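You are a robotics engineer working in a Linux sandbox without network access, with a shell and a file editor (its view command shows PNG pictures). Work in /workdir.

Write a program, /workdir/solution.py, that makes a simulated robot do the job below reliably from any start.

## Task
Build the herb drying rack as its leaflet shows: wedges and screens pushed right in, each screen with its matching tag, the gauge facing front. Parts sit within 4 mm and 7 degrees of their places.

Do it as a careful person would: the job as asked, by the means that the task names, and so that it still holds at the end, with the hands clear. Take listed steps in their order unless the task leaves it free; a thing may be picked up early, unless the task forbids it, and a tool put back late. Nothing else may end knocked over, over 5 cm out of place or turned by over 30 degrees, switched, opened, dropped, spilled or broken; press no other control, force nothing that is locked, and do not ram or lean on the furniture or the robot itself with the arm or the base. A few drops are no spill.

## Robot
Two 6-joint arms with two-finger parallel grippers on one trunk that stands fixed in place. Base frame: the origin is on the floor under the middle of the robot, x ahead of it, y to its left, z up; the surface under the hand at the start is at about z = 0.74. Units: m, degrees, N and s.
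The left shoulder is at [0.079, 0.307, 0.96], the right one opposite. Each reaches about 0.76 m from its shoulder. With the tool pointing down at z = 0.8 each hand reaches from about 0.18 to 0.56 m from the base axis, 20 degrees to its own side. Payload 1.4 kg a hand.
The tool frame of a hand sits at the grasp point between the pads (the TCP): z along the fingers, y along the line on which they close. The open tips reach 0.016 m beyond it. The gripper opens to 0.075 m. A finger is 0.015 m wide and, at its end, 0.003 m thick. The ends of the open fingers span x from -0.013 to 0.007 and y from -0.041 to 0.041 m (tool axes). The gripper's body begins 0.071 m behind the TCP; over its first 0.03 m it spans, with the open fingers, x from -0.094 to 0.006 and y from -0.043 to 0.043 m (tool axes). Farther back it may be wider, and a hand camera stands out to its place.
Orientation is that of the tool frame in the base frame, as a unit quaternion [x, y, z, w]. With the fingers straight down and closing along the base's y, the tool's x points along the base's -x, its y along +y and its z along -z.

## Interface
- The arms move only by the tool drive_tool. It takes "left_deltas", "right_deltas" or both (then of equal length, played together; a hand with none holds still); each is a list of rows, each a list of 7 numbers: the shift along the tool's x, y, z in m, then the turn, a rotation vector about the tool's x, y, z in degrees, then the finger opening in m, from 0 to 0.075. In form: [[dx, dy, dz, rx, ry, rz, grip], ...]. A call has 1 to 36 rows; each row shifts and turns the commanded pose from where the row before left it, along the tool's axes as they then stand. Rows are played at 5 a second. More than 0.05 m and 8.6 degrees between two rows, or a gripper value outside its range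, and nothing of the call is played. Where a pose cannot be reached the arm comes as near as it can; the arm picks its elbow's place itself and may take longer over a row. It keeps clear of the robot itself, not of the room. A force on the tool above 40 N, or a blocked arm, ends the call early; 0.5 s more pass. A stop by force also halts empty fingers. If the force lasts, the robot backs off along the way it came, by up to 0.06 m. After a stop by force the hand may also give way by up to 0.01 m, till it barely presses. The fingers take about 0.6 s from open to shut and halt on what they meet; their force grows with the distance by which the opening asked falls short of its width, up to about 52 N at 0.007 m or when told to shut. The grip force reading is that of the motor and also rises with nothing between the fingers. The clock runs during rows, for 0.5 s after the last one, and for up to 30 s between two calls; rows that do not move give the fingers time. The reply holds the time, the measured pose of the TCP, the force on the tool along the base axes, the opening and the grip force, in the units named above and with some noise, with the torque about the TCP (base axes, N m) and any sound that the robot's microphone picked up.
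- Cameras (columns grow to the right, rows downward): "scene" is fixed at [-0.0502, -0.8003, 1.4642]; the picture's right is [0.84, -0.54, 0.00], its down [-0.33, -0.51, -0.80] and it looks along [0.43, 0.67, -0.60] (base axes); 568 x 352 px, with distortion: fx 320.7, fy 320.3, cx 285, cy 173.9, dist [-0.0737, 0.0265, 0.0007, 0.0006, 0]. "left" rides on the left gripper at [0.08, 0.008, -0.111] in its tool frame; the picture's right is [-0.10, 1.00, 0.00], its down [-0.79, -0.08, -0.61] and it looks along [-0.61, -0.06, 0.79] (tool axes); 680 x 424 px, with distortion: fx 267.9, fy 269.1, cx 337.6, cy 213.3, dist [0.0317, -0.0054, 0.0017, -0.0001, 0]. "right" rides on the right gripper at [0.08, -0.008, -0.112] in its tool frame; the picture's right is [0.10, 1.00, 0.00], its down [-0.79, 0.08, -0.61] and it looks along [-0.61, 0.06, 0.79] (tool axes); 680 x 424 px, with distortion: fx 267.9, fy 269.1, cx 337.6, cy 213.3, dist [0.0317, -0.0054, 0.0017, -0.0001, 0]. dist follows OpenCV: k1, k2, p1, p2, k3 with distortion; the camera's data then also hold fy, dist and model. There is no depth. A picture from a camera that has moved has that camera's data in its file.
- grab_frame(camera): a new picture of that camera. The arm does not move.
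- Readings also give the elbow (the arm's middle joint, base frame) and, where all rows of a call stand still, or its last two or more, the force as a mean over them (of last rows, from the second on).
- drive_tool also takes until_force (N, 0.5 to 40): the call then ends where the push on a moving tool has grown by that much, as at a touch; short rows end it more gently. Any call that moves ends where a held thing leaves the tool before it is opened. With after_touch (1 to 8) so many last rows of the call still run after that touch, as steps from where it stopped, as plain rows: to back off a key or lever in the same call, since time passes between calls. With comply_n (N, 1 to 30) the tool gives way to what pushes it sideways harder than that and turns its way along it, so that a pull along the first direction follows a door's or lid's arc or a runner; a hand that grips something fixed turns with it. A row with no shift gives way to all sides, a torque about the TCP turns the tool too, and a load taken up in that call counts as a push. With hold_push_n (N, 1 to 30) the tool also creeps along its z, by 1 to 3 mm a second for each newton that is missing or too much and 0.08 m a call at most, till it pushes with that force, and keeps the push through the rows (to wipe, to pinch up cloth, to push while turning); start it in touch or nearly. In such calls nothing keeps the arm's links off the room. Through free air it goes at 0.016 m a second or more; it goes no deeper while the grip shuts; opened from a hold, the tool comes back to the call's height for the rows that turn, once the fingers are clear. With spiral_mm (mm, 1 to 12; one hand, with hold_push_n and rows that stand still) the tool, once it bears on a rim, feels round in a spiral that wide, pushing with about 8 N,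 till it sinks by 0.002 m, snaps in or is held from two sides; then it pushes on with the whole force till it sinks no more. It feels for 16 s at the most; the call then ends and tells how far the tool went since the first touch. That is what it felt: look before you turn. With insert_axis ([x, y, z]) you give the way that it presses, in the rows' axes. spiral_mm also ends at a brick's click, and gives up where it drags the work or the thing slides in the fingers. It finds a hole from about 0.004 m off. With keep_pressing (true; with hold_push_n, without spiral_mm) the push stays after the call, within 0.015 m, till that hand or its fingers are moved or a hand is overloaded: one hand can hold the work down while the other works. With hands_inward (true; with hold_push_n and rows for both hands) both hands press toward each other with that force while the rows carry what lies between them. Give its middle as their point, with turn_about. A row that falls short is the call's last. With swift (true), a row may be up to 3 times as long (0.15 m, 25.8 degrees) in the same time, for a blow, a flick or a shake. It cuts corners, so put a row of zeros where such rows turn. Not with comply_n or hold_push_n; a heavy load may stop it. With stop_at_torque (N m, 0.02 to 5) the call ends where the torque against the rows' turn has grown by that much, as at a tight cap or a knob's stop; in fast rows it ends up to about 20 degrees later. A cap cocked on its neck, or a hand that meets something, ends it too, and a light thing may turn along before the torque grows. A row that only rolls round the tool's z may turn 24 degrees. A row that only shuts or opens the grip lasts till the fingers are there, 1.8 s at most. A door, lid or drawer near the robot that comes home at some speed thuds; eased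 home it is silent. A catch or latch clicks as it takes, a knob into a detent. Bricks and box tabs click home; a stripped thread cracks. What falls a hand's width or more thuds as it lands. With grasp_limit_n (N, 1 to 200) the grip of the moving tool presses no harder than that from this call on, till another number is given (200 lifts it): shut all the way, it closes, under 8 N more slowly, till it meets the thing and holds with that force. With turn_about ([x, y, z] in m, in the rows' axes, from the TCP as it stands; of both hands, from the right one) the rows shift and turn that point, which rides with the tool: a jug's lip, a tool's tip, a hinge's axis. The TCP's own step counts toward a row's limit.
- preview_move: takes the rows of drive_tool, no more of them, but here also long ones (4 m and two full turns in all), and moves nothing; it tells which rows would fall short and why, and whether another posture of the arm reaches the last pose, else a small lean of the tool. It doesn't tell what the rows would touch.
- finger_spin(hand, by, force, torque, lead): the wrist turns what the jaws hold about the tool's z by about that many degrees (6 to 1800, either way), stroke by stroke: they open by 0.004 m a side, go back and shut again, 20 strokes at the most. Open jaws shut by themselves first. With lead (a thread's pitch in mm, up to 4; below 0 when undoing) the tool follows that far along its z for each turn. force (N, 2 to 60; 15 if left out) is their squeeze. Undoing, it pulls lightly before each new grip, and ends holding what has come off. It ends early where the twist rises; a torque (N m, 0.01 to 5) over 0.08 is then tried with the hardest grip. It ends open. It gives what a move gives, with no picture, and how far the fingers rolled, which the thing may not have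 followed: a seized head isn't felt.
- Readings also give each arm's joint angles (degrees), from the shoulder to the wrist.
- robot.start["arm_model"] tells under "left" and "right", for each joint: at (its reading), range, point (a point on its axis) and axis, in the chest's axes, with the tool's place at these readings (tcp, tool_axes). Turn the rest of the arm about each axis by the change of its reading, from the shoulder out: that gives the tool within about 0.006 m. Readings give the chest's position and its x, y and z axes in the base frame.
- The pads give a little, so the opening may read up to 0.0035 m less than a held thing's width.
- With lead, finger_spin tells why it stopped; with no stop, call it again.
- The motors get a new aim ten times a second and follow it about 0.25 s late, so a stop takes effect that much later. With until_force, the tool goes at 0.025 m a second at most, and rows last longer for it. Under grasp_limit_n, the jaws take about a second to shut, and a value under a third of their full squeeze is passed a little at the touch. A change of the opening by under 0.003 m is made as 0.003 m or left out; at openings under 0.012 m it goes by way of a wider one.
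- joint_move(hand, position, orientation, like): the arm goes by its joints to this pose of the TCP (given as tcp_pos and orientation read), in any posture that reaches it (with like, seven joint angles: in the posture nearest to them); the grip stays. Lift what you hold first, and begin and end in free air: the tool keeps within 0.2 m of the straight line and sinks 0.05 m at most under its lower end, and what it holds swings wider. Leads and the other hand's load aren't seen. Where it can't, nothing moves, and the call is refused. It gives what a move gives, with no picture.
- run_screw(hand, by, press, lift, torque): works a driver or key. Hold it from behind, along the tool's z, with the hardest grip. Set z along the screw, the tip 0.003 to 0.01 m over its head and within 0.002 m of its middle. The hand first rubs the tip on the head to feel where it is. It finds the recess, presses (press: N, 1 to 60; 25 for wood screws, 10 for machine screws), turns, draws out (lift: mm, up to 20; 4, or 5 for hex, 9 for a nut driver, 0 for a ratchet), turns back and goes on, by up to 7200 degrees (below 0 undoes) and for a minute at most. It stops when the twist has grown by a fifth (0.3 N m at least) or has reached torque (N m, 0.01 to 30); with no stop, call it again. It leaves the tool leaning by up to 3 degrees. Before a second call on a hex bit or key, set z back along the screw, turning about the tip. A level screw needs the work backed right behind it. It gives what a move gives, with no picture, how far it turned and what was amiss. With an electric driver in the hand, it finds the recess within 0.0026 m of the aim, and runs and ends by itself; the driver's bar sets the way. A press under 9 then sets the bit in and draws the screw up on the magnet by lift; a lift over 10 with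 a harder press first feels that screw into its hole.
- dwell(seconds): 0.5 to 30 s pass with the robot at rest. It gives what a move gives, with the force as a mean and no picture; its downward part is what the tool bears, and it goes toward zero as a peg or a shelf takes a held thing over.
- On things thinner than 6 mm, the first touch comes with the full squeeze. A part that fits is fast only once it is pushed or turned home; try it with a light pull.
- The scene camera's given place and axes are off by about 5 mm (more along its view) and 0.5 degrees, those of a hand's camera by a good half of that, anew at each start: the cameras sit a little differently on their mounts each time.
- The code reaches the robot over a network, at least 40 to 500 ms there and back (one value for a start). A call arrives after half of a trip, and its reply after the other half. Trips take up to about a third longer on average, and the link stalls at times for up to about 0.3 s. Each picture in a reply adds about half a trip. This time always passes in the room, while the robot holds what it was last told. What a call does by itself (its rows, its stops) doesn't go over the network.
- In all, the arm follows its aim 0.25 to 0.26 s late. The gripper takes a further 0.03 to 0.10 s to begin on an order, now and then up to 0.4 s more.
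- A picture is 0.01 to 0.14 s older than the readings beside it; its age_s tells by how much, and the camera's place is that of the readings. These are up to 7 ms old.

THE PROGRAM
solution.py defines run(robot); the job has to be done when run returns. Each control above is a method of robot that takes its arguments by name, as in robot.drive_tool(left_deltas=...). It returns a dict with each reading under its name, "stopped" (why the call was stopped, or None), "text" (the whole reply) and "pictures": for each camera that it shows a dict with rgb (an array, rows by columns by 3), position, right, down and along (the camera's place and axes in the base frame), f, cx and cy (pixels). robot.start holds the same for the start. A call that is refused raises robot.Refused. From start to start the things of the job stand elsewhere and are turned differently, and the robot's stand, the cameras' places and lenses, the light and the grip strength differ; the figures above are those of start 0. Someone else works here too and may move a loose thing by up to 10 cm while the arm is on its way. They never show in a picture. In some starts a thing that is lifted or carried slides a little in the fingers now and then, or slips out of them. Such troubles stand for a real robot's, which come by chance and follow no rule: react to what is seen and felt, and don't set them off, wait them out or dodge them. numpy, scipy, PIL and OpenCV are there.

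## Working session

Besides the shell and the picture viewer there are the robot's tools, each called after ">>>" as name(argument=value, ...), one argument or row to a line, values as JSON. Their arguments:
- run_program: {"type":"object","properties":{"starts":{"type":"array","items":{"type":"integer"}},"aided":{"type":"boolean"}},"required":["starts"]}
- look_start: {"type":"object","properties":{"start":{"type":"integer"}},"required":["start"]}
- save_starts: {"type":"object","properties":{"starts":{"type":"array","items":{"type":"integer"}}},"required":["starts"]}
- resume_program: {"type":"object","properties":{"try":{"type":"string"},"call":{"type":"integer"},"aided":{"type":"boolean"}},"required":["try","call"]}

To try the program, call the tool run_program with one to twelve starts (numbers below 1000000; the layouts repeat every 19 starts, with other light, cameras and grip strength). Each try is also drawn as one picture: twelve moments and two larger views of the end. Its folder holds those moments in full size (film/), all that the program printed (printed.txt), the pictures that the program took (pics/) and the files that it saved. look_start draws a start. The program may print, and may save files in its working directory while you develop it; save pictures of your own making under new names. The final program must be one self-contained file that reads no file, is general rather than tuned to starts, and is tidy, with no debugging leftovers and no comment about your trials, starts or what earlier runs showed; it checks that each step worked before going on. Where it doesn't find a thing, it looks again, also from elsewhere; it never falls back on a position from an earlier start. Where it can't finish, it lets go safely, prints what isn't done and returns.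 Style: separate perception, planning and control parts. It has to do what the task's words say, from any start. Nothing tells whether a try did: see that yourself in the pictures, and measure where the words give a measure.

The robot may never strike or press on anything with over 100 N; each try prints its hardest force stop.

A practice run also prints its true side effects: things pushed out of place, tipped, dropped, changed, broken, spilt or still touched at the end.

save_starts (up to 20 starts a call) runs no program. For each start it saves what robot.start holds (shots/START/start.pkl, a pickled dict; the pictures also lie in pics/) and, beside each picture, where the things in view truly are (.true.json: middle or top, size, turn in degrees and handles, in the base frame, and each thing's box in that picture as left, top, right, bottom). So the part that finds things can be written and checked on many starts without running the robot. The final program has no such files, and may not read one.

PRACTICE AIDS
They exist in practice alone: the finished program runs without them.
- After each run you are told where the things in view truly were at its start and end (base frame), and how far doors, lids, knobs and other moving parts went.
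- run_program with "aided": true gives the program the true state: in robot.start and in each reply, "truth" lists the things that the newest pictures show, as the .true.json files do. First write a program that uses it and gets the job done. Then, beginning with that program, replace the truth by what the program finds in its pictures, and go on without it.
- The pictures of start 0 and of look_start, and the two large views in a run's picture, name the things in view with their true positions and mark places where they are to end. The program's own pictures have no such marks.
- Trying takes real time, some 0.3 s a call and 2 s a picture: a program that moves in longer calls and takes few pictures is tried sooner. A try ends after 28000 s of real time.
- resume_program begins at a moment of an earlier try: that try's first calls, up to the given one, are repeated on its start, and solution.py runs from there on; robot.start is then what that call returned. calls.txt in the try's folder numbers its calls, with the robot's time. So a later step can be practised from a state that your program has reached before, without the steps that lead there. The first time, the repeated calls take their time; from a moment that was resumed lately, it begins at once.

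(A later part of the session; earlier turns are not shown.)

```bash
cd /workdir; ls; wc -l src/*; cat db; cat dev/hooks.py; cat dev/traces.py
```

```text
build.py
db
dev
lb
lg
pics
runs
shots
solution.py
src
start0
tab.py
tab.txt
v
    28 src/00_head.py
   142 src/10_geometry.py
   268 src/20_shapes.py
   126 src/25_parts.py
   177 src/30_arm.py
   181 src/40_estimate.py
   270 src/42_picture.py
   414 src/44_world.py
   149 src/46_find.py
   233 src/50_space.py
   427 src/52_grips.py
    79 src/54_views.py
   219 src/60_control.py
   158 src/70_scout.py
   234 src/74_handle.py
   204 src/78_build.py
  3309 total
#!/bin/bash
# dev build: db [checkpoint] [extra settings]
cd /workdir; ck=None; [ -n "$1" ] && [ "$1" != - ] && ck="'$(ls /workdir/runs/$1)'"
python3 build.py dev/hooks.py dev/traces.py dev/run_steps.py "CK=$ck;STEPS=14;${2:-pass}" && tail -1 solution.py && (cd /tmp && python3 -c "import runpy;runpy.run_path('/workdir/solution.py');print('imports')")
# ---- dev hooks ----
import resource as _resource, time as _time, pickle as _pickle, os as _os, sys as _sys, traceback as _tb, functools as _ft
np.set_printoptions(precision=1,suppress=True,linewidth=220)
class _D: depth=0; n=0; calls=0; t0=_time.process_time(); truth={}; robot=None; world=None; prof={}; save=True; raw=[]; out=_sys.stdout
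def _log(*a): print('%5.0f c%-4d'%(_time.process_time()-_D.t0,_D.calls)+' '*_D.depth,*a,flush=True,file=_D.out)
def _short(v):
    if isinstance(v,Body): return v.name
    if isinstance(v,Arm): return v.side
    if isinstance(v,Seat): return '['+v.name+']'
    if isinstance(v,np.ndarray) and v.shape==(4,4): return _ps(v)
    if isinstance(v,(bool,np.bool_,str,type(None),int)): return str(v)
    if isinstance(v,float): return '%.4f'%v
    return '.'
def _ps(T):
    e=Rotation.from_matrix(T[:3,:3]).as_euler('ZYX',degrees=True); return '(%.1f %.1f %.1f|%.1f %.1f %.1f)'%(*(T[:3,3]/MM),*e)
def _trace(owner,*names,quiet=False):
    for name in names:
        f=getattr(owner,name) if owner else globals()[name]
        def g(*a,_f=f,_n=name,**k):
            if not quiet: _log(_n,' '.join(s for s in map(_short,[*a,*k.values()]) if s!='.')); _D.depth+=1
            t=_time.process_time()
            for x in a:
                if isinstance(x,Part): _D.part=x
            try:
                r=_f(*a,**k)
                if not quiet and _short(r) not in('.','None'): _log('->',_short(r))
                return r
            except Setback as e:
                if not getattr(e,'told',0): _log('!! Setback',e); e.told=1
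                raise
            finally:
                if not quiet: _D.depth-=1
                p=_D.prof.setdefault(_n,[0,0]); p[0]+=1; p[1]+=_time.process_time()-t
        setattr(owner,name,g) if owner else globals().__setitem__(name,g)
def _overlay(world,pic,name,sc=1.5):
    im=(255*np.clip(pic.light,0,1)**(0.75/2.2)).astype(np.uint8)[:,:,::-1]
    im=cv2.resize(im,None,fx=sc,fy=sc,interpolation=cv2.INTER_CUBIC); sight=Sight(world,pic.arm)
    for b in world.bodies:
        if b.known:
            e=sight.visible(pic.pose,b,b.shape.edges); uv=pic.lens.pixels(transform(invert(pic.pose)@b.pose,e.points))
            f=pic.fits.get(b); col=(255,255,0) if f is None or f.score>=GOOD_FIT else (0,0,255)
            for p in (uv+.5)*sc-.5: cv2.circle(im,(int(round(p[0]*8)),int(round(p[1]*8))),5,col,-1,cv2.LINE_AA,3)
    im=np.ascontiguousarray(im[::-1,::-1]); cv2.putText(im,name,(5,18),0,0.6,(0,255,255),2); cv2.imwrite('o_'+name+'.jpg',im,[1,88])
_fuse=World.fuse
def _fuse2(self,pic,bodies=None):
    before=_snapshot(_D.rig) if _D.save and hasattr(_D,'rig') else None
    hv={b:b.value for b in self.bodies if isinstance(b.parent,Arm)}; _fuse(self,pic); r=pic.matched; _D.n+=1
    if before and (KEEP_ALL or not r or any(np.abs(pose_twist(invert(PAD)@b.value@invert(v)@PAD)/(MM,MM,MM,DEG,DEG,DEG)).max()>3 for b,v in hv.items()) or any(isinstance(b.parent,Arm) and b.parent is pic.arm and f.edges<0.5 for b,f in pic.fits.items())):
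        before.update(rgb=_D.reply['pictures'][pic.arm.side]['rgb'],side=pic.arm.side,start=None); _pickle.dump(before,open('bad_%03d.pkl'%_D.n,'wb'))
    _log('pic',_D.n,pic.arm.side,'OK' if r else 'UNMATCHED','%.2f'%Fit.joined(pic.fits.values()).edges,' '.join('%s %.2f/%.1f/%d'%(b.name[:3]+b.name.split()[-1][0],f.edges,f.colour,f.extent) for b,f in pic.fits.items() if f.extent>(0 if b.held or b is getattr(_D,'part',None) else 100 if f.score<GOOD_FIT else 9999)))
    if self.parts[2].seat and abs(self.parts[2].pose[1,3]-getattr(_D,'lean',0))>1*MM: _D.lean=self.parts[2].pose[1,3]; _log('    LEAN %.1f'%(_D.lean/MM))
    for b,v in hv.items():
        d=pose_twist(invert(PAD)@b.value@invert(v)@PAD)/(MM,MM,MM,DEG,DEG,DEG)
        if np.abs(d).max()>1: _log('    in hand moved',d)
    if _D.save: _overlay(self,pic,'%03d'%_D.n); _errs(self)
    return r
World.fuse=_fuse2
_TN={'wedge':'wedge key','gauge':'humidity gauge'}
def _errs(w):
    ts=[t for t in getattr(_D,'reply',{}).get('truth') or [] if isinstance(t,dict)]
    for t in ts:
        if t['name']=='rack base': _D.base=np.array(t['centre'])
    p=getattr(_D,'part',None); out=[]
    if p is None or not hasattr(_D,'base'): return
    c=getattr(_D,'course',None)
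    for b in [p]+([h for h in c.holders if h is not w.base] if c and c.part is p else []):
        cand=[(w.robot.pose[:3,:3]@(t['centre']-_D.base)+w.base.centre,t) for t in ts if t['name']==_TN.get(b.name,b.name)]
        if cand and b.known:
            q,t=min(cand,key=lambda c:length(c[0]-b.centre))
            if length(q-b.centre)>3*MM or b.held and abs(t['tilt']-np.arccos(min(abs(b.pose[2,2]),1))/DEG)>2.5: out.append('%s %s tilt %.0f/%d'%(b.name[:5],(b.centre-q)/MM,np.arccos(min(abs(b.pose[2,2]),1))/DEG,t['tilt']))
    if out: _log('    ERR',*out)
_KEYS={'time','truth','stopped','chest position','chest axes'}|{s+'_'+k for s in SIDES for k in ('tcp_pos','orientation','force','moment','grip_width','finger_force','joint angles','elbow','mean force')}|{s+" joints allow a turn about the tool's z of" for s in SIDES}
class _Robot:
    def __init__(s,r): s.r=r; s.start=r.start; s.Refused=r.Refused
    def __getattr__(s,n):
        def f(**k):
            rep=getattr(s.r,n)(**k); _D.calls+=1
            for t in rep.get('truth') or []:
                if isinstance(t,dict):
                    for k in [k for k in _D.truth if k[0]==t['name'] and k[1]<_D.calls]: del _D.truth[k]
                    _D.truth.setdefault((t['name'],_D.calls),[]).append(t)
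            m=_resource.getrusage(0).ru_maxrss//1024
            if m>getattr(_D,'mem',300)+60: _D.mem=m; _log('MEM',m)
            _D.reply=rep
            if rep.get('stopped'): _log('STOPPED',rep['stopped'])
            for l in rep['text'].split('\n') if n=='drive_tool' else ():
                if l.split(':')[0] not in _KEYS: _log('TEXT',l[:200])
            return rep
        return f
def _report(world):
    R=invert(world.robot.pose); _log('board',_ps(R))
    for b in world.bodies[1:]:
        c=max([k[1] for k in _D.truth if k[0].split()[-1]==b.name.split()[-1] and k[0].split()[0] in b.name+' humidity' or k[0]=='wedge key'==b.name+' key'],default=None)
        ts=[t for k,v in _D.truth.items() if k[1]==c and (k[0]==b.name or b.name in k[0]) for t in v]
        p=place_of(R,b.centre); t=min(ts,key=lambda t:length(p-t['centre'])) if ts else None
        _log('  %-17s'%b.name,b.known,_ps(b.pose),'' if t is None else 'truth c%d d=%s yaw %.0f (est %.0f) tilt %s'%(c,(p-t['centre'])/MM,t['yaw'],Rotation.from_matrix((R@b.pose)[:3,:3]).as_euler('ZYX',degrees=True)[0]-90,t['tilt']))
def _profile(): _log({k:(v[0],round(v[1])) for k,v in _D.prof.items()})
def _snapshot(rig):
    w=rig.world; e=w.estimate
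    return dict(values=e.values(),cov=e.covariance.copy(),calls=_D.calls,n=_D.n,parents=[e.frames.index(f.parent) if f.parent in e.frames else None for f in e.frames],
      known=[b.known for b in w.bodies],seats=[None if p.seat is None else w.seats.index(p.seat) for p in w.parts],
      arms=[(a.joints,a.heading_drift,a.opening,vars(rig.orders[a]),None) for a in w.arms],goal=getattr(_D,'goal',None),start=_D.start,grips=[None if p.grip is None else vars(p.grip) for p in w.parts])
def _checkpoint(rig,name): _pickle.dump(_snapshot(rig),open('ck_%s_c%d.pkl'%(name.replace(' ','_'),_D.calls),'wb'))
def _restore(path,robot=None):
    d=_pickle.load(open(path,'rb')); _D.ck=d
    if d['start'] is None:
        import glob; d['start']=_pickle.load(open(_os.path.dirname(path)+'/start.pkl','rb'))
    _D.start=d['start']; w=World(d['start']); e=w.estimate
    if len(d['values'])>len(e.frames):
        v=d['values']; arm=lambda i,s:np.r_[pose_twist(invert(ARM_ROOTS[s])@v[i]),v[i+1]]; keep=[i for i in range(len(v)) if i not in (1,4)]
        v[2],v[5]=arm(1,'left'),arm(4,'right'); d['values']=[v[i] for i in keep]; d['parents']=[keep.index(d['parents'][i]) if d['parents'][i] in keep else None for i in keep]
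    for f,v,p in zip(e.frames,d['values'],d['parents']):
        f.value=v
        if not isinstance(f,Arm): f.parent=None if p is None else e.frames[p]
    w.searching=False; w.disturbed=True; e.covariance=d["cov"]; _D.calls=d['calls']; _D.n=d['n']
    for b,k in zip(w.bodies,d['known']): b.known=k
    for p,s in zip(w.parts,d['seats']):
        if s is not None: p.seat=w.seats[s]; w.seats[s].part=p; w.seats[s].done=True
    for p in w.parts:
        if p.name=='top bar' and p.pose[2,2]<0: p.value=p.value@shift_mm(z=8)@turn(X,np.pi)@shift_mm(z=-8)
    class R: start=d['start']
    rig=Rig(R,w); rig.robot=robot
    for a,(j,h,o,c,g) in zip(w.arms,d['arms']):
        a.joints,a.heading_drift,a.opening=j,h,o
        if g is None: vars(rig.orders[a]).update(c)
        else: rig.orders[a].restart(solve_joints(invert(ARM_ROOTS[a.side])@c)); rig.orders[a].opening=g
    for p,g in zip(w.parts,d.get('grips',[])): p.grip=g and Grips(**g)
    return rig
def _begin(robot):
    _D.start={k:v for k,v in robot.start.items() if k!='truth'}; _D.t0=_time.process_time(); _D.out=open('log.txt','w'); return _Robot(robot)
def _keep_start(): _pickle.dump(_D.start,open('start.pkl','wb'))
KEEP_ALL=False
_trace(Scout,'find_board','scan','examine','find')
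_trace(Rig,'park')
_trace(None,'lying_places','ranked_views','plan_path',quiet=True); _trace(World,'fuse','picture',quiet=True)
_trace(Handler,'take','observe','insert','hand_over','set_down','push_home','squeeze_home','seek','advance','hover','recheck_grip')
_trace(Scout,'search'); _trace(Builder,'recover','locate','sits_right','set_aside'); _trace(Builder,'next_move','choose',quiet=True)
def _ts(t): return None if t is None else '%s%d c%.2f %s > %s short %d'%(t.arm.side[0],t.grip.width/MM,t.cost,_ps(t.source.pose@t.grip.tool@turn(Y,np.pi)),_ps(t.target.pose@t.grip.tool@turn(Y,np.pi)),t.target.short/MM)
def _after(owner,name,note):
    f=getattr(owner,name) if owner else globals()[name]
    def g(*a,**k):
        r=f(*a,**k); note(r,*a,**k); return r
    setattr(owner,name,g) if owner else globals().__setitem__(name,g)
_after(None,'plan_transfer',lambda t,w,p,*a:_log('plan',p.name,_ts(t)))
_after(None,'plan_push',lambda t,w,p,*a:_log('plan push',p.name,_ts(t)))
_after(None,'plan_squeeze',lambda t,w,p,*a:_log('plan squeeze',p.name,_ts(t)))
_after(Rig,'shut_fingers',lambda r,s,arm,*a:_log('  width %.1f force %.0f'%(arm.opening/MM,_D.reply[arm.side+'_finger_force'])))
_D.course=None
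_after(Course,'__init__',lambda r,c,*a:setattr(_D,'course',c))
def _state(what):
    def f(r,rig,arm,*a,**k):
        c=_D.course; o=rig.orders[arm]; e=(tool_pose(arm.joints)-tool_pose(o.aim))[:3,3]/MM
        s='' if c is None or c.part.parent is not arm else 'rem %.1f/%.0f side %s'%(c.remaining()/MM,c.mouth/MM,(transform(c.part.pose,c.tips)-transform(c.pose(c.remaining()),c.tips)).ravel()/MM)
        if s or what.startswith('settle') or rig.world.load_of(arm): _log(' ',what,'err',e,'trim',o.trim/DEG,'f',_D.reply.get(arm.side+'_force'),s)
    return f
_after(Rig,'stir',_state('stir')); _after(Rig,'relax',_state('relax')); _after(Rig,'try_travel',_state('travel'))
_settle=Rig.settle; _D.settling=False
def _settle2(*a,**k):
    _D.settling=True
    try: _settle(*a,**k)
    except Setback:
        _state('settle FAILED')(None,*a); _overlay(a[0].world,a[0].picture(a[1]),'%03d_stuck'%_D.n); raise
    finally: _D.settling=False
    _state('settle')(None,*a)
Rig.settle=_settle2
_after(Rig,'glide',lambda r,*a,**k:_D.settling or _state('glide')(r,*a))
_after(Builder,'sits_right',lambda r,b,p:_log('SEATED',p.seat.name,'off',_ps(invert(seat_pose(b.world,p.seat))@p.pose),'nominal',_ps(invert(b.world.base.pose@p.seat.nominal)@p.pose)))
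_pp=plan_path
def plan_path(w,arm,goal,opening,*a):
    t=_time.process_time(); r=_pp(w,arm,goal,opening,*a); t=_time.process_time()-t
    if t>3 or r is None: _D.goal=(arm.side,goal); _log('path',arm.side,'%.0fs'%t,'NONE' if r is None else 'ok'); _checkpoint(_D.rig,'path%d'%_time.process_time())
    return r
_after(Rig,'__init__',lambda r,s,*a:setattr(_D,'rig',s))
_D.off={}
def _drift(r,rig,arm,*a,**k):
    o=rig.orders[arm]; e=(tool_pose(arm.joints)-tool_pose(o.aim))[:3,3]/MM
    if length(e)>9 and length(e-_D.off.get(arm.side,0))>9: _log('DRIFT',arm.side,e,'aim',o.aim/DEG,'is',arm.joints/DEG,_ps(commanded_pose(arm,o.aim))); _D.off[arm.side]=e; _checkpoint(rig,'drift')
_after(Rig,'try_travel',_drift)
```

```bash
cd /workdir; cat src/78_build.py
```

```text
# ==================================================================================================
# Task: the steps of the leaflet
# ==================================================================================================

MOST_MOVES = 30             # for one step, counting looks and moves that fail
MOST_ROUNDS = 4
MOST_VAIN_SEARCHES = 5
NEAR_ENOUGH, STRAIGHT_ENOUGH = 2.5 * MM, 5.2 * DEG
LENIENCIES = (1, 1.15, 1.3)     # for a part that has not yet, once, or more often been put right


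class Builder:
    """Goes through the steps, checks each, and deals with setbacks."""

    def __init__(self, rig):
        self.rig, self.world, self.scout = rig, rig.world, Scout(rig)
        self.handler = Handler(self.scout)
        self.attempts, self.troubled = 0, False

    def found_in_seat(self, part, seat):
        world, last_pose, lost_at, part.seat = self.world, part.pose, part.lost_at, seat
        short = misfit(world, part)[0]
        assume_seated(world, part, seat, short * (part.kind.slides and 0 < short < part.kind.depth), 5 * MM)
        part.known = True
        if not self.scout.inspect(part, 3):
            world.estimate.reset(part, None, last_pose, LYING_ASKEW)
            world.lose(part)
            part.lost_at = lost_at
        return part.known

    def locate(self, part, seat):
        """Finds a part that has gone missing.  If that was at its seat, or if it isn't elsewhere, it may be in its seat."""
        home = place_of(seat_pose(self.world, seat), part.shape.centre)
        at_seat = part.lost_at is not None and (seat.vain_searches or length(part.lost_at - home) < part.kind.depth + 2 * HOVER)
        if not (at_seat and self.found_in_seat(part, seat)) and not self.scout.search(part):
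            seat.vain_searches += 1
            raise Setback(f"the {part.name} was not found")

    def choose(self, seat):
        """The part to use for a seat and its next transfer, or None for the transfer."""
        loose = [part for part in self.world.parts if part.kind is seat.kind and part.seat is None]
        plans = [(part, plan_transfer(self.world, part, seat)) for part in loose]
        return min(plans, key=lambda plan: plan[1].cost if plan[1] else np.inf)

    def attempt(self, seat, action, part, transfer):
        if transfer is None:
            if part.parent is None:
                self.world.lose(part)
            raise Setback(f"no way was found to handle the {part.name}")
        self.attempts += 1
        try:
            action(part, transfer)
        except Setback:
            seat.failed_grips += (transfer.grip,)
            for holder in seat.holders:
                holder.done = False
            raise

    def fault(self, part):
        """How badly a part is taken to sit, as a share of what is allowed.  Once the frames are joined,
        their leaning is judged, and put right, at the wedges.  A screen answers for where it holds its tag."""
        short, distance, angle = misfit(self.world, part)
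        if part.kind.clamp:
            distance = max(distance, length(sway_at(self.world, part.seat)))
        elif part.kind.slides:
            distance = max(1.4 * abs(short), *(0.8 * stray(self.world, each) for each in [part, *self.world.held_by(part)]))
        elif self.world.held_by(part):
            distance = abs(short)
        return max(distance / NEAR_ENOUGH, angle / STRAIGHT_ENOUGH) / LENIENCIES[min(part.seat.corrections, 2)]

    def sits_right(self, part):
        """Looks at a part in its seat with an open mind about how far it is in, and from a second side if it seems a little off."""
        world = self.world
        world.doubt_seating(part, 2 * MM)
        if not self.scout.inspect(part):
            world.lose(part)
            raise Setback(f"the {part.name} isn't seen in its seat")
        if 1 <= self.fault(part) < 2:
            self.scout.inspect(part, 1, [arm.camera.pose[:3, 3] for arm in world.arms])
        return self.fault(part) < 1

    def put_right(self, part):
        askew = misfit(self.world, part)[2] >= STRAIGHT_ENOUGH * LENIENCIES[1]
        transfer = plan_push(self.world, part) if askew or not part.kind.clamp else None
        if transfer is None and part.kind.clamp:
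            self.attempt(part.seat, self.handler.squeeze_home, part, plan_squeeze(self.world, part))
        else:
            self.attempt(part.seat, self.handler.push_home, part, transfer)
        part.seat.corrections += 1

    def set_aside(self, part):
        station = plan_setting_aside(self.world, part)
        if station is None:
            raise Setback(f"there is no place for the {part.name}")
        self.handler.set_down(part, station)

    def go_on_with(self, part):
        """Makes a new attempt with a part that is still in the hand, if what is to hold it is still in place
        and there is a way to do so."""
        seat, transfer = next(seat for seat in self.world.seats if seat.kind is part.kind and seat.part is None), None
        self.scout.find_in_hand(part)
        if all(holder.part for holder in seat.holders):
            for holder in seat.holders:
                holder.done = self.sits_right(holder.part)
            transfer = plan_transfer(self.world, part, seat)
        if transfer is None:
            self.set_aside(part)
        else:
            self.attempt(seat, self.handler.move, part, transfer)

    def next_move(self):
        """Does whatever comes next for a part that is held, or else for the first step that isn't done."""
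        seat = next(seat for seat in self.world.seats if not seat.done)
        part, missing = seat.part, [part for part in self.world.parts if part.kind is seat.kind and not part.known]
        held = [part for part in self.world.parts if part.held]
        if held:
            self.go_on_with(held[0])
        elif part is None and missing:
            self.locate(missing[0], seat)
        elif part is None:
            self.attempt(seat, self.handler.move, *self.choose(seat))
        elif self.sits_right(part):
            seat.done = True
            for holder in seat.holders:
                holder.done = not holder.kind.slides or self.fault(holder.part) < 1
        else:
            self.put_right(part)

    def recover(self):
        """After a setback, finds out what the hands still hold, and opens those that hold nothing to go on with."""
        world, rig = self.world, self.rig
        rig.pause()
        for arm in world.arms:
            part = world.load_of(arm)
            if part is not None and part.seat is not None:
                assume_seated(world, part, part.seat, max(misfit(world, part)[0], 0.0), 2 * MM)
            elif part is not None and not self.handler.holds(arm, part.grip):
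                world.lose(part)
            if world.load_of(arm) is None and rig.orders[arm].opening == 0:
                rig.relax(arm)
                rig.set_fingers(arm, arm.opening + SPARE_OPENING + 2 * MM)
        for arm in world.arms:
            if world.load_of(arm) is None:
                rig.park(arm)

    def persist(self, action, finished, most_moves=MOST_MOVES):
        """Repeats an action, whatever its setbacks, till something is finished; returns whether it is.
        A calculation that has no solution counts as a setback."""
        for _ in range(most_moves):
            if finished():
                break
            try:
                if self.troubled:
                    self.recover()
                action()
                self.troubled = False
            except (Setback, ValueError) as setback:
                print(f"Setback: {setback}")
                self.troubled = True
        return finished()

    def go_through_steps(self):
        """Sees to the steps in their order, going back to any that comes into doubt; returns whether all are done."""
        seats = self.world.seats
        for seat in seats:
            seat.done = False
        for steps in (seats[:count + 1] for count in range(len(seats))):
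            self.persist(self.next_move, lambda: all(seat.done for seat in steps)
                         or any(seat.vain_searches >= MOST_VAIN_SEARCHES for seat in steps))
            if not all(seat.done for seat in steps):
                return False
        return True

    def build(self):
        """Builds the rack, and then goes over it till a whole round finds nothing to put right."""
        if self.persist(self.scout.survey, lambda: not self.world.searching, 4):
            for _ in range(MOST_ROUNDS):
                attempts = self.attempts
                if not self.go_through_steps() or self.attempts == attempts:
                    break

    def clear_hand(self, arm):
        part = self.world.load_of(arm)
        if part is not None:
            self.set_aside(part)
        self.rig.park(arm)

    def clear_hands(self):
        """Puts down what is still held, and raises the hands away from the work."""
        waiting = list(self.world.arms)

        def clear_next():
            waiting.reverse()
            self.clear_hand(waiting[-1])
            waiting.pop()

        return self.persist(clear_next, lambda: not waiting, 8)


def run(robot):
    builder = Builder(Rig(robot, World(robot.start)))
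    builder.build()
    undone = [seat.name for seat in builder.world.seats if not seat.done] + ["clearing the hands"] * (not builder.clear_hands())
    print("Not done, or not seen to be right: " + ", ".join(undone) if undone else "The rack is built.")
```

```bash
cd /workdir; cat src/70_scout.py src/74_handle.py
```

```text
# ==================================================================================================
# Task: looking round
# ==================================================================================================

# Poses for the first pictures, in the robot's frame: y of the left and of the right hand, and pitch.
LOOKOUTS = ((0.14, -0.2, 12), (0.05, -0.28, 20), (0.22, -0.1, 11), (0.1, -0.24, 28))
SCAN_HEIGHT = 110 * MM
CLOSE_HEIGHT = 80 * MM


class Scout:
    """Moves the hand cameras to find things and to measure them."""

    def __init__(self, rig):
        self.rig, self.world = rig, rig.world

    def look(self, arm, grip_unknown=False):
        picture = self.rig.picture(arm)
        self.world.fuse(picture, grip_unknown)
        return picture

    def sees(self, arm, part, least_extent=0, least_score=LIKELY_THERE):
        picture = self.look(arm)
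        return picture.score_of(part) > least_score and picture.fits[part].extent > least_extent

    def still_lies(self, arm, part):
        """Whether a part is where it was; a long one that has been shifted along itself still fits fairly well."""
        picture = self.look(arm)
        if LIKELY_THERE < picture.score_of(part) < SURELY_THERE and not part.shape.small:
            return not shows_elsewhere(self.world, part, picture)
        return picture.score_of(part) > LIKELY_THERE

    def take_view(self, spaces, foci, distances, worth, lowest=0.0, shunned=()):
        """Moves a camera to the best view that can be reached, and returns its arm."""
        for _ in range(3):
            for arm, joints in ranked_views(self.world, spaces, foci, distances, worth, lowest, shunned)[:3]:
                if self.rig.try_travel(arm, joints):
                    return arm
            distances, shunned = (distances[0], 1.3 * distances[1]), shunned[1:]
        raise Setback("there is no place to look from")

    def both_spaces(self):
        return {arm: Space(self.world, arm) for arm in self.world.arms if self.world.load_of(arm) is None}

    def find_board(self):
        """Looks at the board from high up, till both cameras agree with one place for it."""
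        world, first_belief = self.world, self.world.estimate.belief()
        for *sideways, pitch in LOOKOUTS:
            world.estimate.restore(first_belief)
            goals = [solve_joints(invert(ARM_ROOTS[arm.side]) @ aimed_tool((0.3, y, 1.05), 0.0, pitch * DEG))
                     for arm, y in zip(world.arms, sideways)]
            for arm, goal in [*zip(world.arms, goals)] * 2:
                if length(goal - arm.joints) > 3 * DEG:
                    self.rig.try_travel(arm, goal)
            pictures = [self.look(arm) for arm in world.arms]
            if all(p.matched and p.fits[world.board].edges > 0.5 and p.fits[world.base].edges > 0.4 for p in pictures):
                return pictures
        raise Setback("the work board was not found")

    def scan(self, near=None, reach=0.15):
        """Pictures that together show the work area, or the reach around a point, from above."""
        world = self.world
        grid = area_grid(20 * MM)
        points = np.column_stack([grid, Ground(world, None, 0.0 if near is None else near[2]).under(grid) + 5 * MM])
        needs = np.where(near_board(world, grid), 1.0, 0.3) if near is None else np.maximum(1 - length(grid - near[:2]) / reach, 0)
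        whole, pictures = needs.sum(), []
        while len(pictures) < 2 or (len(pictures) < 9 and needs.sum() > 0.25 * whole):
            foci = points[world.rng.choice(len(points), 200, p=needs ** 2 / (needs ** 2).sum())]
            arm = self.take_view(self.both_spaces(), foci, (0.26, 0.36), covering_worth(points, needs), SCAN_HEIGHT)
            pictures.append(self.look(arm))
            needs = needs * (1 - 0.8 * sharpness(Sight(world, arm), arm.camera.pose, points))
        return [picture for picture in pictures if picture.matched]

    def view_of(self, part, shunned=(), arms=None):
        """Moves a camera to where it can best measure a part that lies somewhere; returns its arm."""
        world = self.world
        question = point_rows(transform(part.pose, box_corners(part.shape.bounds))) @ part.jacobian(world.estimate.size)
        worth = measuring_worth(world, [part, world.board, world.base], question)
        spaces = {arm: space for arm, space in self.both_spaces().items() if arms is None or arm in arms}
        return self.take_view(spaces, part.centre, np.array([0.15, 0.2]) + part.shape.radius / 2, worth, CLOSE_HEIGHT, shunned)

    def examine(self, part, pose, pictures):
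        """Looks closely where a part is supposed to lie, and takes it as known if it is seen there."""
        close = []
        while len(close) < 4:
            self.world.estimate.reset(part, None, pose, LYING_ASKEW)
            part.known = True
            arm = self.view_of(part, [picture.pose[:3, 3] for picture in close])
            part.known = False
            close.append(self.look(arm))
            fit = best_place(self.world, part, close, pictures, part.centre)
            pose, enough = part.pose, len(close) >= 1 + part.shape.small
            if fit.edges < HARDLY_THERE or (enough and fit.score > SURELY_THERE):
                break
        part.known = fit.edges > HARDLY_THERE and fit.score > LIKELY_THERE
        return part.known

    def find(self, part, pictures, near=None, reach=0.15):
        """Tries the likeliest places for a part that some pictures suggest."""
        part.known = False
        centres = [near] if near is None or near[2] < 50 * MM else [near, near * (1, 1, 0)]
        places = [place for centre in centres if pictures for place in lying_places(self.world, part, pictures, centre, reach)]
        places.sort(key=lambda place: -place[1])
        return any(self.examine(part, pose, pictures) for pose, _, _ in distinct_places(places, 2, 50 * MM))

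    def search(self, part):
        """Looks for a part that isn't where it was thought to be, in ever wider circles; returns whether it was found."""
        circles = [(part.lost_at, reach) for reach in (0.13, 0.25) if part.lost_at is not None] + 2 * [(None, None)]
        for arm in self.world.arms:
            self.rig.rise(arm)
        self.world.searching = True
        try:
            return any(self.find(part, self.scan(*circle), *circle) for circle in circles)
        finally:
            self.world.searching = False

    def inspect(self, part, most_views=4, shunned=()):
        """Measures how a part lies in its seat; returns whether it was seen there.  That takes the less
        evidence the more often it has been sought in vain elsewhere."""
        world, eyes, holders = self.world, list(shunned), self.world.holders_of(part.seat)
        for _ in range(most_views):
            rows = point_rows(transform(part.pose, box_corners(part.shape.bounds)))
            worth = measuring_worth(world, {part, *holders, world.base}, rows @ world.estimate.relative_jacobian(part, holders[0]))
            arm = self.take_view(self.both_spaces(), part.centre, np.array([0.14, 0.2]) + part.shape.radius / 2, worth, shunned=eyes)
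            if self.sees(arm, part, least_score=LIKELY_THERE - 0.05 * part.seat.vain_searches):
                return True
            eyes.append(arm.camera.pose[:3, 3])
        return False

    def find_in_hand(self, part):
        """Has the other hand's camera look, with an open mind, how a part sits in the fingers."""
        eyes = []
        while len(eyes) < 3:
            self.world.doubt_grip(part, not eyes)
            picture = self.look(self.view_of(part, eyes), grip_unknown=True)
            eyes.append(picture.pose[:3, 3])
            if picture.score_of(part) > SURELY_THERE:
                break

    def survey(self):
        """Finds the board and as many of the parts as show up."""
        world = self.world
        pictures = self.find_board()
        for name, poses in HOLDER_POSES.items():
            parts = [part for part in world.parts if part.name == name]
            for part, pose in zip(parts, poses) if len(parts) == len(poses) else ():
                world.estimate.reset(part, None, pose, IN_HOLDER)
                part.known = True
        pictures += self.scan()
        for _ in range(3):
            missing = [part for part in world.parts if not part.known]
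            missing.sort(key=lambda part: -np.prod(np.ptp(part.shape.corners, axis=0)))
            if all([self.find(part, pictures) for part in missing]):
                break
            pictures = self.scan()
        world.searching = False


# ==================================================================================================
# Task: taking, carrying and fitting parts
# ==================================================================================================

FINGERTIPS = np.array([[0, 0, 10]]) * MM
NUDGED = spread((1.2, 1.2, 0.2), (0.2, 0.2, 1.5))
SET_DOWN = spread((2.5, 2.5, 0.2), (0.2, 0.2, 2))
SHAKEN = spread(0.2, 0.15)
SEEKING_FORCE, SEATING_FORCE = 0.8, 3.0     # newtons
SQUEEZES = (5, 8, 11, 15, 19, 24, 30, 38, NO_FORCE_LIMIT)
ENTERED = 3 * MM                            # a part that is this far past the mouth has found its way in
AT_THE_END = 1.5 * MM
OFF_COURSE = 4.5 * MM


def grip_spread(part):
    return LIGHT_GRIP if part.shape.small else FRESH_GRIP


class Handler:
    """Moves single parts."""

    def __init__(self, scout):
        self.scout, self.rig, self.world = scout, scout.rig, scout.world

    def reach(self, part, transfer):
        """Brings the open fingers round a part."""
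        arm, rig, opening = transfer.arm, self.rig, transfer.grip.width + SPARE_OPENING
        postures, in_part = arm.joints_for(transfer.source.tool_poses(transfer.grip)), invert(part.pose) @ transfer.source.pose
        rig.set_fingers(arm, min(rig.orders[arm].opening, opening))
        rig.travel(arm, postures[0], postures)
        rig.set_fingers(arm, opening)
        self.world.estimate.loosen(part, SHAKEN if part.parent else NUDGED, make_pose(part.centre))
        if part.parent is not None:
            self.scout.look(arm)
        elif not self.scout.still_lies(arm, part):
            self.world.lose(part)
            raise Setback(f"the {part.name} isn't where it was")
        tool = part.pose @ in_part @ transfer.grip.tool
        rig.settle(arm, tool @ make_pose(-0.8 * transfer.grip.approach * Z), FINGERTIPS, 1.8 * MM, tool[:3, 2])
        rig.settle(arm, tool, FINGERTIPS, 1 * MM)

    def grasp(self, part, transfer):
        arm, grip = transfer.arm, transfer.grip
        self.reach(part, transfer)
        self.rig.shut_fingers(arm)
        if not self.holds(arm, grip):
            raise Setback(f"the fingers did not close on the {part.name}")
        error = pose_twist(invert(arm.pose @ PAD) @ part.pose @ grip.tool @ PAD) * (1, 0, 1, 0, 1, 0)
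        self.world.estimate.reset(part, arm, PAD @ twist_pose(error) @ invert(grip.tool @ PAD), grip_spread(part), arm.pose @ PAD)
        part.grip = grip

    def take(self, part, transfer):
        self.grasp(part, transfer)
        self.rig.settle(transfer.arm, shifted(transfer.arm.pose, transfer.source.out), FINGERTIPS, 4 * MM)
        self.check_grip(part)

    @staticmethod
    def holds(arm, grip):
        return max(grip.width - 4 * MM, grip.width / 3) < arm.opening < grip.width + 2 * MM

    def check_grip(self, part):
        """Measures how a part sits in the fingers, in which it may have slid; returns whether that was plain to see."""
        if not self.holds(part.parent, part.grip):
            raise Setback(f"the {part.name} is no longer in the hand")
        self.world.estimate.loosen(part, 0.5 * grip_spread(part), part.parent.pose @ PAD)
        return any(self.scout.sees(part.parent, part, TELLING_EXTENT) for _ in range(2))

    def check_way(self, part, station):
        if not workable(self.world, part, station):
            raise Setback(f"the {part.name} has shifted in the fingers")

    def carry(self, part, station):
        """Brings a held part to the free end of a station; returns the postures to be taken there."""
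        self.check_way(part, station)
        postures = part.parent.joints_for(station.tool_poses(present_grip(part)[0]))
        self.rig.travel(part.parent, postures[-1], postures)
        return postures

    def observe(self, course, postures):
        """Has both hands' cameras look at a part's tips and at what they go into."""
        world, part, eyes = self.world, course.part, []
        seen = self.check_grip(part)
        other, tips = world.other_arm(part.parent), transform(part.pose, course.tips)
        for holder in course.holders:
            world.estimate.loosen(holder, SHAKEN, holder.pose)
        world.touch_rack()
        while len(eyes) < 3:
            world.doubt_grip(part, seen and len(eyes) <= part.shape.small)
            question = np.vstack([point_rows(tips) @ world.estimate.relative_jacobian(part, holder) for holder in course.holders])
            worth = measuring_worth(world, {part, *course.holders, world.base}, question)
            self.scout.take_view({other: Space(world, other, other_joints=postures)}, tips.mean(0), (0.13, 0.22), worth, shunned=eyes)
            if self.scout.sees(other, part):
                return
            eyes.append(other.camera.pose[:3, 3])
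        if not seen:
            raise Setback(f"the {part.name} isn't seen in the hand")

    def remaining(self, course):
        """How far a part still has to go; where it may have moved its seat, that takes a look."""
        if course.yielding:
            self.world.touch_rack()
            self.scout.look(self.world.other_arm(course.part.parent))
            if course.astray() > OFF_COURSE and course.part.seat is None:
                self.hover(course)
                raise Setback(f"the {course.part.name} has missed its seat")
        return course.remaining()

    def seek(self, course, aside):
        """Tries to get a part's tips into the mouth of its seat, aiming a little aside."""
        arm, rig, push = course.part.parent, self.rig, course.push(SEEKING_FORCE)
        aside = aside - (aside @ course.way) * course.way
        for distance, tolerance in ((HOVER, 2 * MM), (2.5 * MM, 0.8 * MM)):
            rig.settle(arm, shifted(course.tool(course.mouth + distance), aside), course.held_tips(), tolerance, course.way)
        for radius in (0, 2.5 * MM, 5 * MM):
            inside = shifted(course.tool(course.mouth - ENTERED), aside + course.give() * course.way)
            if radius:
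                rig.stir(arm, inside, push, radius)
            else:
                rig.glide(arm, inside, push, step=1.5 * MM, rows=6)
            if self.remaining(course) < course.mouth - ENTERED:
                return True
        return False

    def hover(self, course):
        """Takes a part straight along its way to where it is just clear of its seat."""
        arm, distance = course.part.parent, course.remaining()
        out = (course.pose(course.mouth + HOVER) - course.pose(distance))[:3, 3]
        self.rig.settle(arm, shifted(arm.pose, out), course.held_tips(), 3 * MM)

    def enter(self, course, postures):
        part = course.part
        for doubt in np.array([0, 0.5, 1]) * MM:
            self.observe(course, postures)
            self.check_way(part, course.station)
            if self.seek(course, self.world.rng.normal(0, doubt, 3)):
                return
            self.hover(course)
        raise Setback(f"the {part.name} does not go in")

    def advance(self, course):
        """Takes a part that has entered as near to the end of its course as it will go."""
        arm, rig, force = course.part.parent, self.rig, SEEKING_FORCE
        while force < SEATING_FORCE + 3 and course.remaining() > AT_THE_END:
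            before, push = course.remaining(), course.push(min(force, SEATING_FORCE))
            distance = max(before - 25 * MM, 0.0)
            rig.glide(arm, course.tool(distance), push, step=3 * MM, rows=3)
            if self.remaining(course) > distance + max(AT_THE_END, (before - distance) / 2):
                force += 1
                rig.stir(arm, course.tool(max(course.remaining() - 5 * MM, 0.0)), push, 3 * MM)
        if not course.short:
            rig.glide(arm, course.tool(0.0), course.push(SEATING_FORCE), rows=4)

    def withdraw(self, arm, opening, distance):
        self.rig.set_fingers(arm, opening)
        self.rig.glide(arm, arm.pose @ make_pose(-distance * Z))
        self.world.touch_rack()

    def leave_in_seat(self, course):
        part, arm, short = course.part, course.part.parent, course.short + course.remaining()
        self.rig.relax(arm)
        assume_seated(self.world, part, course.seat, max(short, 0.0), 1 * MM)
        self.withdraw(arm, arm.opening + SPARE_OPENING, part.grip.approach)
        self.scout.look(arm)

    def insert(self, part, station):
        postures = self.carry(part, station)
        course = Course(self.world, part, station)
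        if part.kind.slack:
            self.observe(course, postures)
            self.hover(course)
        self.enter(course, postures)
        self.advance(course)
        if course.remaining() > course.mouth / 3:
            self.hover(course)
            raise Setback(f"the {part.name} is stuck on its way in")
        self.leave_in_seat(course)

    def set_down(self, part, station):
        arm, rig = part.parent, self.rig
        self.carry(part, station)
        self.check_grip(part)
        corners = transform(part.value, part.shape.corners)
        rig.settle(arm, shifted(station.pose, 3 * MM * Z) @ invert(part.value), corners, 1 * MM)
        rig.glide(arm, station.pose @ invert(part.value), (corners.mean(0), -SEEKING_FORCE * Z), rows=4)
        rig.relax(arm)
        self.world.estimate.reset(part, None, shifted(station.pose, (part.pose - station.pose)[:3, 3] * (1, 1, 0)), SET_DOWN)
        self.withdraw(arm, arm.opening + SPARE_OPENING, part.grip.approach)
        if not self.scout.sees(arm, part):
            self.world.lose(part)

    def hand_over(self, part, onward):
        giver, approach = part.parent, part.grip.approach
        self.carry(part, onward.source)
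        self.check_grip(part)
        self.grasp(part, replace(onward, source=replace(onward.source, pose=part.pose)))
        self.rig.relax(giver)
        self.withdraw(giver, giver.opening + SPARE_OPENING, approach)
        self.check_grip(part)

    def move(self, part, transfer):
        """Makes a transfer, and those after it, till the part is let go."""
        if not part.held:
            self.take(part, transfer)
        while transfer.target.in_air:
            transfer = transfer.onward
            self.hand_over(part, transfer)
        (self.insert if transfer.target.seat else self.set_down)(part, transfer.target)

    def push_home(self, part, transfer):
        self.grasp(part, transfer)
        self.scout.look(transfer.arm)
        course = Course(self.world, part, transfer.target)
        self.rig.glide(transfer.arm, course.tool(max(course.remaining(), 0.0)), rows=3)
        self.advance(course)
        self.leave_in_seat(course)

    def squeeze_home(self, part, transfer):
        """Closes the fingers on a wedge's head and the tenon that it goes through, and keeps the rack
        upright by them.  The force rises slowly, as a sudden one tips the wedge and jams it."""
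        arm, rig = transfer.arm, self.rig
        self.reach(part, transfer)
        for force in SQUEEZES:
            rig.shut_fingers(arm, force)
            short = max(arm.opening - WEDGED_WIDTH, 0.0)
            assume_seated(self.world, part, part.seat, short, 1 * MM + short / 4)
            upright = transfer.target.pose @ make_pose(-short / 2 * part.kind.way) @ transfer.grip.tool
            rig.glide(arm, upright, (FINGERTIPS[0], -SEEKING_FORCE * Z))
        rig.shut_fingers(arm, SQUEEZES[1])
        rig.settle(arm, upright, FINGERTIPS, 1 * MM)
        rig.relax(arm)
        self.withdraw(arm, transfer.grip.width, transfer.grip.approach)
```

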